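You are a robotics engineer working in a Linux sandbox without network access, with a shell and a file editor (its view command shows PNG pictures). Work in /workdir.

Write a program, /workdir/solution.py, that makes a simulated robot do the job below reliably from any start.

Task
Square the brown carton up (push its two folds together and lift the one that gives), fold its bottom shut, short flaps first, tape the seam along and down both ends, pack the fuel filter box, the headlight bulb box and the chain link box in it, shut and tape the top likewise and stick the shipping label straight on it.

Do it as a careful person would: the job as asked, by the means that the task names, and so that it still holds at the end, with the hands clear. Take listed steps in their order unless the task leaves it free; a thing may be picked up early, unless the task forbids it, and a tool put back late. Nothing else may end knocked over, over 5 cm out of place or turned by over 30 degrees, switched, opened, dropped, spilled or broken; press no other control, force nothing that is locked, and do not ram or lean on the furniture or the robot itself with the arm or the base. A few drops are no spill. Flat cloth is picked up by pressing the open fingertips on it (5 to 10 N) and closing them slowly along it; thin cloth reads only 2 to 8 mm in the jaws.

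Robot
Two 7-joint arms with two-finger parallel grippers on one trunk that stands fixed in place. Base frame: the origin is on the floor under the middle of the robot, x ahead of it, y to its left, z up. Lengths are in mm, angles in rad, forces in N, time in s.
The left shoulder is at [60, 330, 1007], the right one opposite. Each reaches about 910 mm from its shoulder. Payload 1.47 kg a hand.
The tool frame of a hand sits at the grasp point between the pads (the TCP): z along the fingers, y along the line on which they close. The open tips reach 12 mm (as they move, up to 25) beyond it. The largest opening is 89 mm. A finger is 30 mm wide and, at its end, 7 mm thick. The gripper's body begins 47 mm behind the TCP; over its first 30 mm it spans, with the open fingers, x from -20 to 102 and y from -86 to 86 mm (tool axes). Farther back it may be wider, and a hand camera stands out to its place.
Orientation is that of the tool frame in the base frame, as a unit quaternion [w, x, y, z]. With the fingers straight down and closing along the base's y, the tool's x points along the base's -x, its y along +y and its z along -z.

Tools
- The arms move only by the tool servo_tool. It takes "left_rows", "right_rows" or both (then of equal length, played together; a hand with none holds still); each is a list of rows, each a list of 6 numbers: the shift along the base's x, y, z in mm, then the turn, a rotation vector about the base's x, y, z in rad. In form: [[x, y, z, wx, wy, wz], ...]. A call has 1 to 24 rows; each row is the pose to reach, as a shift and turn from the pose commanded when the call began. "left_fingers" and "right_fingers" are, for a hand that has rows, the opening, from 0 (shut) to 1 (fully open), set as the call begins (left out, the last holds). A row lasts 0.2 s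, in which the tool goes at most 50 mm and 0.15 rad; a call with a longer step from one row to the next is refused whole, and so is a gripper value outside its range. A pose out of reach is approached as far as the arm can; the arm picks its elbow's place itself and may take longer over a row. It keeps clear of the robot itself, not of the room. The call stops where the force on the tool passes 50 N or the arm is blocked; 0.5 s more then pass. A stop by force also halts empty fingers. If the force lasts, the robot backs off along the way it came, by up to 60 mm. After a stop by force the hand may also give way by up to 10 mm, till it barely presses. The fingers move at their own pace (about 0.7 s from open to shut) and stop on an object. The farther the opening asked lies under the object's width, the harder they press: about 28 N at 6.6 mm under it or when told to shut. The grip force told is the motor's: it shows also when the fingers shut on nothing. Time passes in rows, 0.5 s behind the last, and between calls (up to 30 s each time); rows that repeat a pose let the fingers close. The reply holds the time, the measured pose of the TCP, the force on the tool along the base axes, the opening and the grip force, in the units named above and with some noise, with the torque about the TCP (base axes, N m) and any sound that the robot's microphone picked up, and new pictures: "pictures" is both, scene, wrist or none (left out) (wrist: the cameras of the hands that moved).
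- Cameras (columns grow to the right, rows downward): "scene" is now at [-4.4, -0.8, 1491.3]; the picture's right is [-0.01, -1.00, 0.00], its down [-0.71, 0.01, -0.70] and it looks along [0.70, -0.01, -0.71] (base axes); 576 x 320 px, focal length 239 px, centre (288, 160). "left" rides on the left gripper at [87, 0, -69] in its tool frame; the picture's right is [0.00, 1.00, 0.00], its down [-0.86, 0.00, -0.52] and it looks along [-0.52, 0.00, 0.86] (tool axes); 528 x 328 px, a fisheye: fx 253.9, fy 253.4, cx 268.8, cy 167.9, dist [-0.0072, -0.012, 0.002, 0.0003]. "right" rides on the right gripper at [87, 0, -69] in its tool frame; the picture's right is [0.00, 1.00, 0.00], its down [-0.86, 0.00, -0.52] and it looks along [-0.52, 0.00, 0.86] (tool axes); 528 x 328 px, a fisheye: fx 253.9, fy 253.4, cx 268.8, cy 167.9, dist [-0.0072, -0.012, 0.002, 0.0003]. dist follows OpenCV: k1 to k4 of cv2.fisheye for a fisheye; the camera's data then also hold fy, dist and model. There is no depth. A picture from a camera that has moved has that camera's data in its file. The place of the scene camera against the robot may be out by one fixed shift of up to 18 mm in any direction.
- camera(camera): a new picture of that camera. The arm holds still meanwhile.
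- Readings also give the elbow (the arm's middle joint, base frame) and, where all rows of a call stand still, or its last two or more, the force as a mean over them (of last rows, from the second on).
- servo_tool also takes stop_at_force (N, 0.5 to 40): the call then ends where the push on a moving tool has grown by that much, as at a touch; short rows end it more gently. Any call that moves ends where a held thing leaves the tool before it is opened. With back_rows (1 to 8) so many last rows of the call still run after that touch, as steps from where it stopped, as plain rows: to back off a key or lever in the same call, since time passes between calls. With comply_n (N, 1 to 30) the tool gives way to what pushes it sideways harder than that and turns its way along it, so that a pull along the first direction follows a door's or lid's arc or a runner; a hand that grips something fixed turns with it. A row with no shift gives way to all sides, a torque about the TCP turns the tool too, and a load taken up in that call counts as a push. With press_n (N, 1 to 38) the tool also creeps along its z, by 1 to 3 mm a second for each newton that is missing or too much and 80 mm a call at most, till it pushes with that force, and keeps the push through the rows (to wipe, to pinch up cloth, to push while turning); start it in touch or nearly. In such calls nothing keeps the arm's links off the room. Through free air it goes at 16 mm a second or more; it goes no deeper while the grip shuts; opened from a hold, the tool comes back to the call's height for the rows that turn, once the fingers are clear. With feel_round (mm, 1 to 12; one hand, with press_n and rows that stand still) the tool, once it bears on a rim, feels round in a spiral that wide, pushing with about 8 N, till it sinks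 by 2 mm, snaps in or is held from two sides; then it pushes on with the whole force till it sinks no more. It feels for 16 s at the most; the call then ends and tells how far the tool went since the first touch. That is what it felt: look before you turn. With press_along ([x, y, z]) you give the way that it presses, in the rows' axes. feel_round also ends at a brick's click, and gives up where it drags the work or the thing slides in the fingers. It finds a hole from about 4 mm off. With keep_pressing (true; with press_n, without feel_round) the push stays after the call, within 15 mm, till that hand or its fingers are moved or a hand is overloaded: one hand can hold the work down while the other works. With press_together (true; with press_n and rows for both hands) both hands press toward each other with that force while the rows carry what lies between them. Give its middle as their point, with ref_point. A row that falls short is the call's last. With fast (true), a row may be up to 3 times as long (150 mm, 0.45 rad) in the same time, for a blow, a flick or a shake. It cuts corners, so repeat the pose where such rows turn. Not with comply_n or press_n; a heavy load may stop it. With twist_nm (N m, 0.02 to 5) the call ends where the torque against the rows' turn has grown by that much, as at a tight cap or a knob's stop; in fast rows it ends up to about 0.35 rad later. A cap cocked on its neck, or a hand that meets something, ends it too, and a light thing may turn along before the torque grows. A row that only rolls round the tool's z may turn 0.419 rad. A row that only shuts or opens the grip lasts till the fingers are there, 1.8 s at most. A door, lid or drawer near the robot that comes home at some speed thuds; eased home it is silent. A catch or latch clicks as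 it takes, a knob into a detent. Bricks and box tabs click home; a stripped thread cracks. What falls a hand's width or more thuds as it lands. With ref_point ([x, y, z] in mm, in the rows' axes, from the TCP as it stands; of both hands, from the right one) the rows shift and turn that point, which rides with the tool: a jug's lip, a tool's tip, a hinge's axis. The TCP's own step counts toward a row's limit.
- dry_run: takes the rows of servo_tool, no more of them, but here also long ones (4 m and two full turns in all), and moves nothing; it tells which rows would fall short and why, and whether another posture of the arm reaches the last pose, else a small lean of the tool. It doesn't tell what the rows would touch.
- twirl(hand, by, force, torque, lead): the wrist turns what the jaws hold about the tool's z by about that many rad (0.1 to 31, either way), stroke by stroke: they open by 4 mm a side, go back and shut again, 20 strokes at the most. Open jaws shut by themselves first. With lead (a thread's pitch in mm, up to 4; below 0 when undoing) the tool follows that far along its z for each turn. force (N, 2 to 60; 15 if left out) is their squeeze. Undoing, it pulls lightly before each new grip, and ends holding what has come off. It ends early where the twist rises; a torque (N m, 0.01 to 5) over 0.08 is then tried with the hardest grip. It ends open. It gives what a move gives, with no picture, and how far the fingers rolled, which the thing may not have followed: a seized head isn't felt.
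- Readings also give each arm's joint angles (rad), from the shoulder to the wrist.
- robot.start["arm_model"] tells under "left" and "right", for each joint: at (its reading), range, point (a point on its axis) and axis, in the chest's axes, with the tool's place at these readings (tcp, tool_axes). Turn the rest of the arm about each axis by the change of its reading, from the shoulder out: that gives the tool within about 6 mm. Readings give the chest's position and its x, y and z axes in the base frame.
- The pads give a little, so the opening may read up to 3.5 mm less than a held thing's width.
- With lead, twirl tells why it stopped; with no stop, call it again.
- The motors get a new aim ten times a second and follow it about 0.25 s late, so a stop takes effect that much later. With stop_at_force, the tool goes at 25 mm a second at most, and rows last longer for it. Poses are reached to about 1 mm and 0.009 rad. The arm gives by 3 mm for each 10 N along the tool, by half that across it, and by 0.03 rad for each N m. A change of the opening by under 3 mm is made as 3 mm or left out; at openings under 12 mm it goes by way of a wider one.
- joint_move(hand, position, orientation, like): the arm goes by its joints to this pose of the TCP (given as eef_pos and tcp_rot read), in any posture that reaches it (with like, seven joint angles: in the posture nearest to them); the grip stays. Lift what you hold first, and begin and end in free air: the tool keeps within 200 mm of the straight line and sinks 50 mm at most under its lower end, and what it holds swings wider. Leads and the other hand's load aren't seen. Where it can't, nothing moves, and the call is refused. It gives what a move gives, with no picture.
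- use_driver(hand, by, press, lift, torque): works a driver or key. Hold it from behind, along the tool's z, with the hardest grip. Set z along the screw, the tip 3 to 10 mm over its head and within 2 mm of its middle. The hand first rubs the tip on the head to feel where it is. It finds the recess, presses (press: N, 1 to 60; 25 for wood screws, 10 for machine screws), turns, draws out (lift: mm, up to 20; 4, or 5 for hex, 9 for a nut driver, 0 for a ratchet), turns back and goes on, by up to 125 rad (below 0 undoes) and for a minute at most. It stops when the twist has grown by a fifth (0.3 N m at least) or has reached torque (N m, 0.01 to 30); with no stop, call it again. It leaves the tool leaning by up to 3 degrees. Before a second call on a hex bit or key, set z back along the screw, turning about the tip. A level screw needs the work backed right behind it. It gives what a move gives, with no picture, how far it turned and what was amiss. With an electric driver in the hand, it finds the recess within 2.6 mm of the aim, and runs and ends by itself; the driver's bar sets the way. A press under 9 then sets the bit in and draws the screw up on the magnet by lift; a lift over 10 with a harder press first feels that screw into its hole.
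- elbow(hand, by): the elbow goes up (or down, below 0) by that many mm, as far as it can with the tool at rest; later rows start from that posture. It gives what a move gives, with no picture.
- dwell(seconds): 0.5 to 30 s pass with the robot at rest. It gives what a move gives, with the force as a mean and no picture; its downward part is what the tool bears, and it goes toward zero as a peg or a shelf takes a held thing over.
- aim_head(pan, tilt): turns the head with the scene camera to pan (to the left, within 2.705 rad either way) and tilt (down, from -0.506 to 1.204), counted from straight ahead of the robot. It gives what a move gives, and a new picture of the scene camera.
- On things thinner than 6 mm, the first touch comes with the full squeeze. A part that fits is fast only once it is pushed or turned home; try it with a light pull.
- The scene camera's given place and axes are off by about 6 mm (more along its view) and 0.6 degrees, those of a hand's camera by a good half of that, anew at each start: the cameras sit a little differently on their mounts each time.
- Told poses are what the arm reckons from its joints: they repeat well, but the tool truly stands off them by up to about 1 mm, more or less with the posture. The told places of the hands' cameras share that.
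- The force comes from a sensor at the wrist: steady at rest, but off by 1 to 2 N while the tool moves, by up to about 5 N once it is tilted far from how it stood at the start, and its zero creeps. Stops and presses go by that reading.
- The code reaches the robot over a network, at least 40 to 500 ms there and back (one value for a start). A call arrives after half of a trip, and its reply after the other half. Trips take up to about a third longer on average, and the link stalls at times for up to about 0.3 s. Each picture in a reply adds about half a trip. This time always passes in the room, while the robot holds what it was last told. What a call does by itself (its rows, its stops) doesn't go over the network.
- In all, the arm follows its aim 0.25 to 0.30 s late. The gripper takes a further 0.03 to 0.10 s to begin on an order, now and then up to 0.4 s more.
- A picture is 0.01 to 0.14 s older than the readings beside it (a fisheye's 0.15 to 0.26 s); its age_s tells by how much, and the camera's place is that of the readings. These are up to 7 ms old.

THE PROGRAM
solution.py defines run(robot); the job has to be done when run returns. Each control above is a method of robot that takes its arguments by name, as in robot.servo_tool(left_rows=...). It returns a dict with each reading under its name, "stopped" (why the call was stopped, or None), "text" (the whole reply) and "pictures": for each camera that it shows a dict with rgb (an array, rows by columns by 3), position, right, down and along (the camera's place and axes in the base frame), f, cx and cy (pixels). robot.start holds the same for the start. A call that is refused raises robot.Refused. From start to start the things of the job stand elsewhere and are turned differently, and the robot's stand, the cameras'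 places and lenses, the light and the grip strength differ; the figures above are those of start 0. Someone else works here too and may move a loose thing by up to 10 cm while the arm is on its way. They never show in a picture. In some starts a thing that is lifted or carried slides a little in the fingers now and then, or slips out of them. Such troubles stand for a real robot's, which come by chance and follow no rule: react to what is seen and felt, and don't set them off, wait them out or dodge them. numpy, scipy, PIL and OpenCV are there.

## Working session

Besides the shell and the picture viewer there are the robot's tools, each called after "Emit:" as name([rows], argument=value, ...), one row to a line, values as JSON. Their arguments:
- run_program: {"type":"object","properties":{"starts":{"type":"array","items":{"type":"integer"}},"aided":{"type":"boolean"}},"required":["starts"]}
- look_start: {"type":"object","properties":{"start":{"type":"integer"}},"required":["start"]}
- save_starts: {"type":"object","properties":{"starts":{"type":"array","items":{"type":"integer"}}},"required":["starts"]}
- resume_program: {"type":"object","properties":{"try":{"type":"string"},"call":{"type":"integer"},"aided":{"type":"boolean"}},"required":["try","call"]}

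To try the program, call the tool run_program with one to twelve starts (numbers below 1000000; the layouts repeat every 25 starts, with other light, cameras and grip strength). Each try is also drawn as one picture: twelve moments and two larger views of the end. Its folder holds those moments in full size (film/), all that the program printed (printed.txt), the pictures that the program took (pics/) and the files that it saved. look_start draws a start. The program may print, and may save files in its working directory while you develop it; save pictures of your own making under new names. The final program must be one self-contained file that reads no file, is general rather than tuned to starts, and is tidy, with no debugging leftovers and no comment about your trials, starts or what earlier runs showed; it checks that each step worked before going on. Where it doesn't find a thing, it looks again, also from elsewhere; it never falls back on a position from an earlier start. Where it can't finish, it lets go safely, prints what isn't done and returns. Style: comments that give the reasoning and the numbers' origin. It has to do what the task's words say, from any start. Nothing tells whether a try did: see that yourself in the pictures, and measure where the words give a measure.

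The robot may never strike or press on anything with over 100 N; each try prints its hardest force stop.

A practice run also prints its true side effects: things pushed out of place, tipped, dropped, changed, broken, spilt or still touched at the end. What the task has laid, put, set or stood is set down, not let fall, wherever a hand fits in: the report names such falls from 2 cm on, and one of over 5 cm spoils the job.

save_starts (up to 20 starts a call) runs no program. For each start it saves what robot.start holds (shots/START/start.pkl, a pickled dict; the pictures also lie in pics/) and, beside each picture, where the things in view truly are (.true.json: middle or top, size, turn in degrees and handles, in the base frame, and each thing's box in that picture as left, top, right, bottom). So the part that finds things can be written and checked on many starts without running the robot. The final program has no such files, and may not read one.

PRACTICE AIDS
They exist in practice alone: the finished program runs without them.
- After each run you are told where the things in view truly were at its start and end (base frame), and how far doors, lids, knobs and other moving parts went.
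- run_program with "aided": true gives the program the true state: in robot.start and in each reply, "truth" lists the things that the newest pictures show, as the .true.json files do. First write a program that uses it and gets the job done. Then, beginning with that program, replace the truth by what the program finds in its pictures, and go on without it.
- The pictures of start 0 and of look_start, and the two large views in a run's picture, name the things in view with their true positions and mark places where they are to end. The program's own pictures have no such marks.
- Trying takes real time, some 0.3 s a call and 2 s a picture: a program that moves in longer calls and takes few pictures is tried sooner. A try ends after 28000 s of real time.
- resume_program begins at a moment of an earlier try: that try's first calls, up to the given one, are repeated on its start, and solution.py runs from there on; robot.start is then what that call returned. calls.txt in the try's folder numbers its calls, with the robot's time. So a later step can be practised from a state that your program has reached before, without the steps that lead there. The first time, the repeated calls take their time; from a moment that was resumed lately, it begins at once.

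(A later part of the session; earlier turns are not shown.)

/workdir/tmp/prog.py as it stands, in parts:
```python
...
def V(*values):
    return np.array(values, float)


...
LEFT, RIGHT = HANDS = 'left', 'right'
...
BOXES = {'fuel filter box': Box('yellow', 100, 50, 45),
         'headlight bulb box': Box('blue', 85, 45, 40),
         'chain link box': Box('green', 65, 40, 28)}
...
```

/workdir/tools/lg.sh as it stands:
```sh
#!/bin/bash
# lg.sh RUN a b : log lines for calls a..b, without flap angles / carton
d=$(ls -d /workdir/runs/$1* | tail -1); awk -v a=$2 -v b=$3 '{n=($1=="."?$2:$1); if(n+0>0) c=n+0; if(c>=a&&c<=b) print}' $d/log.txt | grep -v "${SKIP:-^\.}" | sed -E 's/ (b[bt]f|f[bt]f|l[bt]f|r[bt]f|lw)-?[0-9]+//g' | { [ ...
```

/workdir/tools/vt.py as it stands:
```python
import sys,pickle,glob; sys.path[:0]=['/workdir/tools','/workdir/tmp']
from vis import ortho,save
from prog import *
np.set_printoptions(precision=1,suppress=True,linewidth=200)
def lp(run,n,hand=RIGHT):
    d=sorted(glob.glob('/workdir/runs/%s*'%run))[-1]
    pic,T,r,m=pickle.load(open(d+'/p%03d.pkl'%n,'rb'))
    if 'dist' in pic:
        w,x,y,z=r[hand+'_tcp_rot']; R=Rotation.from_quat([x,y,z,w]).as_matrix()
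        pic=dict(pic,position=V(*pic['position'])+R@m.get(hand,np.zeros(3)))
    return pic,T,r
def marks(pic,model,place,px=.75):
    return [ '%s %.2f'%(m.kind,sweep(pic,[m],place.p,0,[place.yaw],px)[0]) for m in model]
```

View /workdir/tmp/m.png

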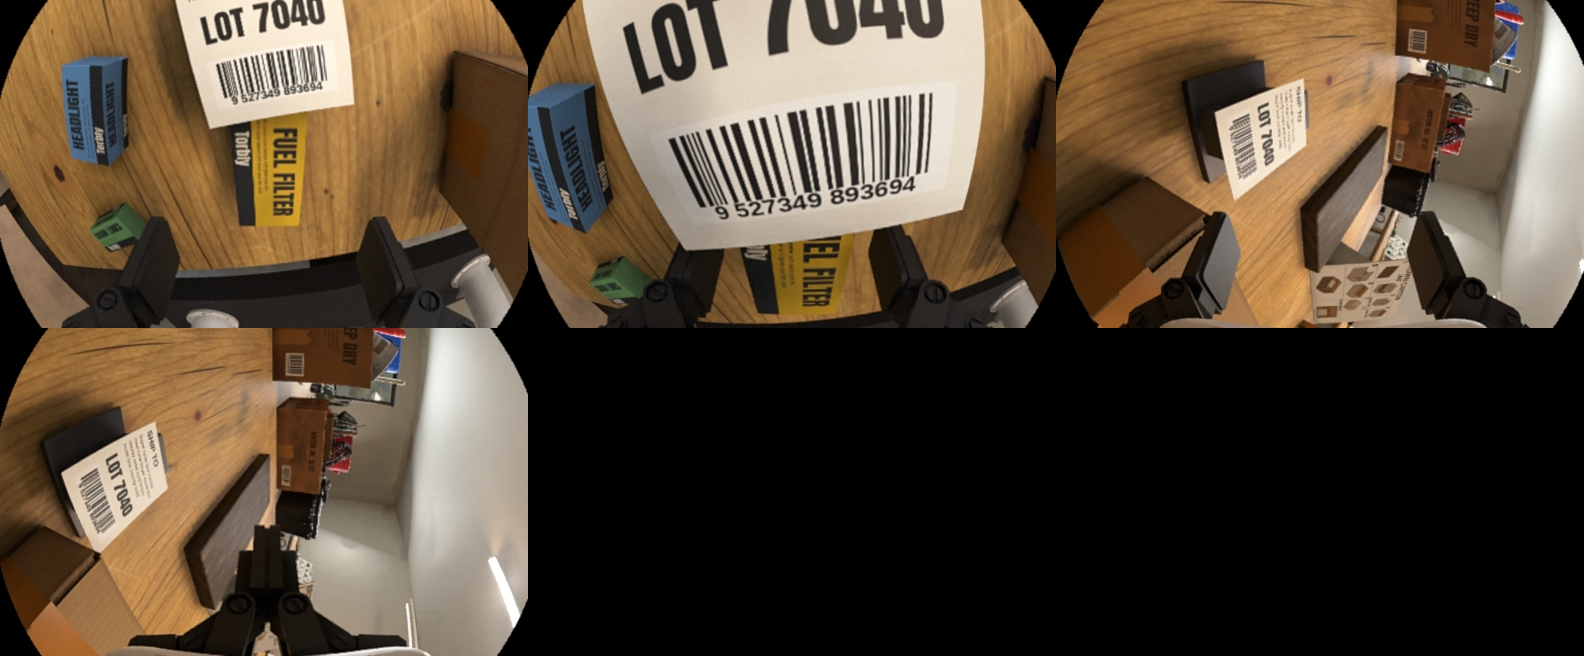

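```bash
cd /workdir/tools; cat > slides.py <<'EOF'
"""slides.py RUNPREFIX: changes of held things relative to the hand"""
from vt import *
for d in sorted(glob.glob('/workdir/runs/%s*'%sys.argv[1])):
    recs=pickle.load(open(d+'/recs.pkl','rb')); o=[]; base={}
    for n,c,r,T in recs:
        for h,names in ((RIGHT,['red tape gun']),(LEFT,list(BOXES))):
            w,x,y,z=r[h+'_tcp_rot']; R=Rotation.from_quat([x,y,z,w]).as_matrix(); p=V(*r[h+'_eef_pos'])
            held=r[h+'_gripper_force']>12 and r[h+'_finger_gap']>15
            if not held: base.pop(h,None); continue
            for name in names:
                if name in T and norm(V(*T[name]['centre'])-p)<(90 if h==RIGHT else 45):
                    rel=R.T@(V(*T[name]['centre'])-p)
                    if h not in base: base[h]=rel; g=r[h+'_gripper_force']
                    elif norm(rel-base[h])>3.2: o.append('%d %s %s %s'%(n,c[0].split(':')[0],name[:5],rel-base[h])); base[h]=rel
    print(d[-7:],'%.0fN'%g,'; '.join(o[:6]))
EOF
python3 slides.py 056; cd ..; W=150 tools/lg.sh 056_start69 172 200 | head -14;  W=150 tools/lg.sh 056_start56 434 446 | head -6; W=150 tools/lg.sh 056_start57 128 150 | head -20
```

```text
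start50 28N 165 roll_to red t [-1.5 -2.9  1. ]; 230 tape red t [-1.   3.5  0.2]
start53 28N 188 roll_to red t [-0.8 -2.9  1.1]; 246 travel red t [-0.7  3.6 -0.1]
start54 28N 351 pack fuel  [-3.  -1.2  0.6]
start55 28N 
start56 28N 
start57 28N 110 travel headl [-0.3  0.4  6.8]; 295 tape red t [-1.  -0.9  5.1]
start60 28N 244 lift_gun_off red t [4.3 1.1 4.7]; 246 tape red t [ 2.7 -0.7  1.6]; 249 tape red t [-2.5  0.2  3.5]
start62 28N 
start68 28N 
start69 28N 
start71 28N 516 tape red t [-1.4 -0.5  4.4]; 520 set_down red t [ 1.6 -0.2 -3. ]
start72 28N 
 173 tape:1207   l[F 0,1,6] R[484,-624,977|F 0.2,0.5,0.5|g0] heard thud !STOP stopped in row 7 (right hand): the held thing left the tool; the command
!! SETBACK tape the bottom the right hand has lost its load
 174 dev:0   l[F 0,1,6]   
 # match tape gun 0.94 449.4,-649.8 -6.7 moved -32.2,29.9
 # match tape gun 0.89 450.2,-649.9 -6.7 moved 0.7,-0.1
 187 pick_gun:1159   l[F 0,2,7] R[485,-654,892|F 0.4,0.2,0.5|g60]   
 188 reach_down:873   l[F -0,1,7] R[484,-654,832|F 0.4,0.8,0.5|g60]   
 # match tape gun 0.82 452.4,-650.2 -6.7 moved 2.2,-0.3
 191 take:913 grip  l[F 0,1,7] R[484,-654,832|F 0.9,0.4,0.6|g22]   
 192 take:918   l[F -0,1,7] R[484,-654,913|F 0.3,0.5,-3.9|g22]   
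 195 set_down:923   l[F 0,1,7] R[516,-677,843|F 0.4,0.5,-3.7|g22]   
 196 set_down:923   l[F -0,1,5] R[516,-677,833|F 0.2,0.5,-2.2|g22]  touch
 197 set_down:927 grip  l[F -0,1,5] R[516,-677,831|F 0.4,0.3,0.5|g57]   
 198 put_back:935   l[F 0,-0,5] R[515,-676,911|F 0.3,0.7,-0.5|g57]   
 435 tape:1207   l[F -1,1,6] R[492,-527,987|F 1.0,-0.5,-0.6|g0]  !STOP stopped in row 8 (right hand): the held thing left the tool; the commanded pose
!! SETBACK tape the top the right hand has lost its load
 436 dev:0   l[F -1,1,6]  
 # match tape gun 0.93 456.2,-681.8 39.9 moved 2.6,-125.0
 128 park:950 trav  L[612,4,1032|F 1.8,0.4,-0.3|g0] heard thud !STOP stopped in row 7 (left hand): the held thing left the tool; the commanded pose is
!! SETBACK stand it bottom up the left hand has lost its load
 129 dev:0     
 # match chain link box 0.33 630.7,-52.5 -0.9 moved 0.4,11.0
 # match chain link box 0.34 630.8,-71.0 -0.9 moved 0.5,-7.5
 # match chain link box 0.38 630.5,-61.3 -3.5 moved 0.2,2.2
 # match chain link box 0.39 614.5,-64.8 15.9 moved -15.9,-1.3
 # match chain link box 0.66 548.9,-73.6 -14.1 moved 2.5,1.9
 # match chain link box 0.80 549.2,-72.1 -14.1 moved 2.9,3.4
 # match chain link box 0.74 551.1,-77.2 -13.2 moved 4.8,-1.7
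 # match chain link box 0.76 553.4,-70.1 -14.1 moved 7.0,5.4
 # match chain link box 0.65 548.4,-73.5 -15.0 moved -0.9,-1.3
 # match chain link box 0.82 547.3,-71.6 -12.3 moved -1.9,0.5
 # match chain link box 0.75 556.1,-79.5 -13.2 moved 6.9,-7.4
 # match chain link box 0.81 558.3,-72.9 -15.0 moved 9.1,-0.8
 142 pick_box:905   L[547,-72,915|F 1.1,0.4,0.1|g64] ch 547,-72,814 y166 t0  
 143 reach_down:873   L[547,-71,835|F 1.1,0.8,-0.3|g64]  
 # match chain link box 0.65 536.1,-81.0 -14.1 moved -11.2,-9.3
 # match chain link box 0.81 548.3,-71.8 -12.3 moved 1.0,-0.2
 # match chain link box 0.63 550.9,-78.2 -21.2 moved 3.6,-6.5
```

```bash
cd /workdir && wc prog/*.py
```

```text
  193  1030  6825 prog/a_base.py
  224  2138 12703 prog/b_vision.py
  177  1056  8789 prog/c_arms.py
  146  1276  7684 prog/d_poses.py
  663  4230 36093 prog/e_job.py
   94   871  6591 prog/z_dev.py
 1497 10601 78685 total
```

```bash
cd /workdir && cat prog/a_base.py prog/c_arms.py
```

```text
"""Erects, tapes, packs and labels a shipping carton with two arms.

Lengths are in mm, forces in N, angles in degrees. A pose is (position, rotation matrix).
The carton's axes are x across the seam (away from the robot), y along the seam (to the left)
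and z up, from the middle of its four walls.
"""
import contextlib
import itertools
import math
from collections import namedtuple

import cv2
import numpy as np
from numpy.linalg import norm
from scipy.spatial.transform import Rotation


class Setback(Exception):
    """A step did not come out as planned; it may be tried again after a new look."""


# ---------------------------------------------------------------- geometry

def V(*values):
    return np.array(values, float)


X, Y, UP = np.eye(3)


def sind(angle):
    return math.sin(math.radians(angle))


def cosd(angle):
    return math.cos(math.radians(angle))


def wrap(angle, period=360):
    return (angle + period / 2) % period - period / 2


def unit(v):
    return v / norm(v)


def heading(v):
    return math.degrees(math.atan2(v[1], v[0]))


def Ry(angle):
    c, s = cosd(angle), sind(angle)
    return V([c, 0, s], [0, 1, 0], [-s, 0, c])


def Rz(angle):
    c, s = cosd(angle), sind(angle)
    return V([c, -s, 0], [s, c, 0], [0, 0, 1])


def turn_between(Ra, Rb):
    return Rotation.from_matrix(Rb @ Ra.T).as_rotvec()


def blend(a, b, t):
    return a[0] + (b[0] - a[0]) * t, Rotation.from_rotvec(turn_between(a[1], b[1]) * t).as_matrix() @ a[1]


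def ori(azimuth, tilt=0, roll=0):
    """Fingers down, then swung by tilt toward the azimuth. With no roll the camera is on that side."""
    return Rz(azimuth) @ Ry(-tilt) @ np.diag([1., -1., -1.]) @ Rz(roll)


def put(point, R, offset):
    """The pose that brings a point of the tool (offset, in tool axes) to a point of the room."""
    return point - R @ V(*offset), R


def moved(pose, shift):
    return pose[0] + shift, pose[1]


class Place(namedtuple('Place', 'p yaw')):
    """Where a thing stands: a point on the table and a turn about the vertical."""

    def at(self, x=0, y=0, z=0):
        return self.p + Rz(self.yaw) @ V(x, y, z)

    def shifted(self, x=0, y=0):
        return Place(self.at(x, y), self.yaw)

    def raised(self, z):
        return Place(self.at(z=z), self.yaw)


# ---------------------------------------------------------------- the robot and the things

LEFT, RIGHT = HANDS = 'left', 'right'
SIDE = {LEFT: 1, RIGHT: -1}
OTHER = {LEFT: RIGHT, RIGHT: LEFT}
SHOULDER = {LEFT: V(60, 330, 1007), RIGHT: V(60, -330, 1007)}
OPEN = 89
TIP = 24.6                      # the shut fingertips, beyond the TCP
WRIST, WRIST_OFFSET = 247, 76   # the sixth joint lies this far behind and beside the TCP (arm model)
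CAMERA = V(87, 0, -69)
CAMERA_AXES = {'right': Y, 'down': V(-0.856, 0, -0.517), 'along': V(-0.517, 0, 0.856)}

TABLE = 800
BOARD = 3.5
HALF_L, HALF_W = 105, 75        # the carton's inside; its creases lie on the inner faces
SHORT_HINGE, LONG_HINGE = 44, 48
FLAP = 76
LID = LONG_HINGE + BOARD        # from the middle to a shut end
RIM = LONG_HINGE + FLAP         # from the middle to an open end
FOLD = HALF_L + HALF_W          # from the middle of the flat carton to either fold
LYING = HALF_W + BOARD          # height of the middle when the carton lies on a long wall
LABEL_HEIGHT = 75               # on its stand

FLAT, GUN, LABEL = 'flat carton', 'tape gun', 'label'
Box = namedtuple('Box', 'colour length width height')
BOXES = {'fuel filter box': Box('yellow', 100, 50, 45),
         'headlight bulb box': Box('blue', 85, 45, 40),
         'chain link box': Box('green', 65, 40, 28)}


def tip_reach(gap):
    """The fingers swing on links, so their tips stand out less as they open."""
    return float(np.interp(gap, [0, 30, 45, 60, 75, 89], [TIP, 25.3, 24, 21.5, 17.7, 12.5]))


def wrist_place(hand, pose):
    """Where the sixth joint comes to lie: off the tool's axis, toward the shoulder."""
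    z = pose[1][:, 2]
    back = pose[0] - WRIST * z
    out = back - SHOULDER[hand]
    return back - WRIST_OFFSET * unit(out - z * (out @ z))


def in_reach(hand, pose):
    """Upper arm and forearm make 649 mm; 625 leaves the elbow a little bent."""
    return norm(wrist_place(hand, pose) - SHOULDER[hand]) < 625


def leaned_into_reach(hand, pose):
    """The pose, tilted about the TCP as far as it takes to bring the wrist within reach."""
    axis = unit(np.cross(pose[0] - SHOULDER[hand], UP))
    leaned = [(pose[0], Rotation.from_rotvec(axis * angle).as_matrix() @ pose[1]) for angle in np.arange(0, 1, .05)]
    return next((other for other in leaned if in_reach(hand, other)), pose)


def hand_points(pose, gap):
    """Points on the outside of a gripper: fingers, links, body, camera and plug housing."""
    tip, g = tip_reach(gap), gap / 2
    profile = [(g, tip), (g + 7, tip), (g + 8, tip - 30), (g + 16, tip - 45), (g + 34, tip - 58), (52 + .8 * g, -38 - .6 * g)]
    points = [(x, y, z) for x in (-15, 0, 15) for y, z in profile]
    points += [(x, y, z) for y in (0, 45) for x, z in ((-20, -47), (20, -47), (-38, -80), (38, -80))]
    points += [(102, 20, -58), (72, 20, -75), (-62, 25, -105), (-62, 25, -145)]
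    points = V(*points)
    return np.vstack([points, points * [1, -1, 1]]) @ pose[1].T + pose[0]


# An upright block on the table, with its outline rounded off by a radius.
Block = namedtuple('Block', 'place half_x half_y height radius', defaults=[0])


def blocks_of(name, place):
    if name in BOXES:
        box = BOXES[name]
        return [Block(place, box.length / 2, box.width / 2, box.height)]
    if name == FLAT:
        return [Block(place, RIM, FOLD, 3 * BOARD)]
    if name == LABEL:           # with the column and the foot of its stand
        return [Block(place.shifted(5), 63, 39, LABEL_HEIGHT + 2), Block(place.shifted(18), 55, 55, 15)]
    return [Block(place.shifted(10), 70, 12, 42), Block(place.shifted(130, 28), 0, 0, 58, 56),  # handle, roll
            Block(place.shifted(215, -15), 20, 15, 58, 15)]                                     # and nose of the gun


def clearance(points, blocks):
    """The least distance from the points to the blocks; 0 if one is inside."""
    least = 999
    for block in blocks:
        local = (points - block.place.p) @ Rz(block.place.yaw)
        aside = norm(np.maximum(abs(local[:, :2]) - (block.half_x, block.half_y), 0), axis=1) - block.radius
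        least = min(least, np.hypot(np.maximum(aside, 0), np.maximum(local[:, 2] - block.height, 0)).min())
    return least


def footprint(place, half_x, half_y):
    """Points over a rectangle on the table, so close that the smallest box can't stand between them."""
    xs, ys = (np.linspace(-h, h, int(h / 13) + 2) for h in (half_x, half_y))
    return (xs[:, None, None] * X + ys[None, :, None] * Y).reshape(-1, 3) @ Rz(place.yaw).T + place.p


# ---------------------------------------------------------------- moving

def view_pose(hand, target, distance):
    """A pose whose camera has the target in the part of the picture that the fingers leave free."""
    out = target - SHOULDER[hand]
    aim = V(-sind(19), 0, cosd(19))     # 12 degrees above the picture's middle
    for tilt in range(19, 60, 5):       # straight down where the arm reaches, else aslant
        R = ori(heading(out) if hand == LEFT else 0, tilt)
        pose = target - R @ (aim * distance + CAMERA), R
        if in_reach(hand, pose):
            break
    return pose


# Out of each other's way, and higher than the standing carton.
REST = {LEFT: (V(450, 260, 1130), ori(-30, 25)), RIGHT: (V(450, -560, 1130), ori(20, 25))}


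# Joint angles (rad): the usual posture, and those for taping. The right elbow out leaves the last joint its range,
# and the left elbow back lets the right forearm pass.
ELBOW_UP = 0, -.2, 0, 1.7, 0, 1.3, 0
ELBOW_OUT = 1, -.8, -.8, 2.2, -.7, .9, -1
ELBOW_BACK = .95, .6, -.75, 2.2, .7, -.7, -.9

ARM_GIVE = .6       # mm per N, of an arm pressing down with tilted fingers


class Arms:
    """The robot's controls, in absolute poses."""

    def __init__(self, robot):
        self.robot = robot
        self.readings = dict(robot.start)
        self.aim = {hand: self.pose(hand) for hand in HANDS}        # the commanded poses
        self.holding = {hand: None for hand in HANDS}               # the pose in which a held thing was taken
        self.mount = {hand: np.zeros(3) for hand in HANDS}          # how far the cameras sit off their told places
        self.pressure = {}                                          # the upward force that a pressing hand should read
        self.heard = ''                                             # all sounds since it was last emptied

    def call(self, control, **arguments):
        reply = getattr(self.robot, control)(**arguments)
        self.readings.update(reply)
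        self.heard += str(reply.get('heard'))
        for hand in HANDS:
            if self.holding[hand] and self.gap(hand) < 10:
                self.holding[hand], self.aim[hand] = None, self.pose(hand)
                raise Setback(f'the {hand} hand has lost its load')
        return reply

    def pose(self, hand):
        w, x, y, z = self.readings[hand + '_tcp_rot']
        return V(*self.readings[hand + '_eef_pos']), Rotation.from_quat([x, y, z, w]).as_matrix()

    def force(self, hand):
        return V(*self.readings[hand + '_force'])

    def gap(self, hand):
        return self.readings[hand + '_finger_gap']

    def wait(self, seconds=.5):
        self.call('dwell', seconds=seconds)

    def unwind(self, hand, pose, posture=ELBOW_UP):
        """Goes by the joints to a pose; the posture's first angle counts from the pose's direction."""
        x, y, z, w = Rotation.from_matrix(pose[1]).as_quat().tolist()
        swing = -SIDE[hand] * math.radians(heading(pose[0] - SHOULDER[hand]))
        for _ in range(2):
            try:
                self.call('joint_move', hand=hand, position=pose[0].tolist(), orientation=[w, x, y, z],
                          like=[swing + posture[0], *posture[1:]])
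                break
            except self.robot.Refused:      # the joints' way would swing too wide: get nearer first
                self.move(hand, pose)
                self.call('elbow', hand=hand, by=200)
        self.wait()
        self.aim[hand] = self.pose(hand)

    def path(self, ways, gaps=None, step=45, turn=.14, touch=None):
        """Takes the hands together through {hand: [poses]}, by step mm and turn rad a row at most.

        With touch (N) it ends at a contact, and tells whether there was one.
        """
        rows, last = [], {hand: self.aim[hand] for hand in ways}
        for poses in zip(*ways.values()):
            goal = dict(zip(ways, poses))
            count = math.ceil(max(max(norm(goal[h][0] - last[h][0]) / step,
                                      norm(turn_between(last[h][1], goal[h][1])) / turn, 1) for h in ways))
            rows += [{h: blend(last[h], goal[h], (i + 1) / count) for h in ways} for i in range(count)]
            last = goal
        for first in range(0, len(rows), 24):
            batch = rows[first:first + 24]
            arguments = {'stop_at_force': touch} if touch else {}
            for hand in ways:
                p, R = self.aim[hand]
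                arguments[hand + '_rows'] = [np.r_[row[hand][0] - p, turn_between(R, row[hand][1])].tolist() for row in batch]
                if gaps and hand in gaps and not first:
                    arguments[hand + '_fingers'] = gaps[hand] / OPEN
            reply = self.call('servo_tool', **arguments)
            stopped = reply['stopped'] or ('out of reach' in reply['text'] and 'a pose is out of reach')
            if not stopped:
                self.aim.update(batch[-1])
                continue
            self.aim.update({hand: self.pose(hand) for hand in ways})
            if 'left the tool' in stopped and not any(self.holding[hand] for hand in ways):
                # Only card that lay between open fingers has come away: go on from the nearest row.
                done = np.argmin([sum(norm(row[h][0] - self.aim[h][0]) for h in ways) for row in batch])
                return self.path({h: [row[h] for row in rows[first + done:]] for h in ways}, None, step, turn, touch)
            if touch and 'as was asked' in stopped:
                return True
            raise Setback(stopped)
        return False

    def move(self, hand, *poses, gap=None, **pace):
        return self.path({hand: poses}, None if gap is None else {hand: gap}, **pace)

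    def shift(self, hand, by, **pace):
        return self.move(hand, moved(self.aim[hand], by), **pace)

    def grip(self, hand, gap):
        self.move(hand, self.aim[hand], gap=gap)

    def travel(self, goals, over, gaps=None, **pace):
        """Takes the hands to {hand: pose}: up to the height over, across, and down."""
        ways = {}
        for hand, goal in goals.items():
            if norm(self.force(hand)) < 3 < norm(self.aim[hand][0] - self.pose(hand)[0]) - 2:
                self.aim[hand] = self.pose(hand)        # it has given way, as both hands do at a touch of either
            start, end = (moved(pose, max(over - pose[0][2], 0) * UP) for pose in (self.aim[hand], goal))
            # Half way as seen from the resting hand, so that the wrist never takes the way past its limit.
            rest = REST[hand][1]
            half = Rotation.from_rotvec((turn_between(rest, start[1]) + turn_between(rest, end[1])) / 2)
            middle = (start[0] + end[0]) / 2, half.as_matrix() @ rest
            ways[hand] = [leaned_into_reach(hand, pose) for pose in (start, middle, end)] + [goal]
        self.path(ways, gaps, **pace)

    def rest(self, hand):
        """Takes a hand aside. Its elbow drifts from move to move, and is set right here, in free air."""
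        if norm(self.aim[hand][0] - REST[hand][0]) > 5:
            with contextlib.suppress(Setback):
                self.travel({hand: REST[hand]}, REST[hand][0][2])
            self.unwind(hand, REST[hand])

    def bear(self, hand, pose, newtons, idle=None):
        """Presses down where the pose just touches; tells how far below it the hand came.

        idle is the upward force read in free air, if the hand isn't there now.
        """
        self.pressure[hand] = newtons + (self.force(hand)[2] if idle is None else idle)
        self.move(hand, moved(pose, -ARM_GIVE * newtons * UP), step=8)
        self.keep_bearing(hand)
        return pose[0][2] - self.pose(hand)[0][2]

    def keep_bearing(self, hand):
        for _ in range(4):
            missing = self.pressure[hand] - self.force(hand)[2]
            if abs(missing) < 2:
                break
            self.shift(hand, -np.clip(ARM_GIVE * missing, -5, 4) * UP)

    def picture(self, hand):
        self.wait()     # the arm is still settling after a move, and a picture is up to 0.26 s old
        pic = self.call('camera', camera=hand)['pictures'][hand]
        return dict(pic, position=V(*pic['position']) + self.pose(hand)[1] @ self.mount[hand])

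    def calibrate(self, hand, point):
        """Finds how a camera sits, from the open fingertips against three patches of bright table near a point."""
        pics = []
        for shift in (V(0, 70, 250), V(-50, 0, 250), V(0, -70, 250)):
            self.move(hand, (point + shift, ori(0, 45)), gap=OPEN)
            pics.append(self.picture(hand))
        self.mount[hand] = mount_error(pics)

    def look(self, hand, target, distance, over):
        self.travel({hand: view_pose(hand, target, distance)}, over, {hand: OPEN})
        return self.picture(hand)
```

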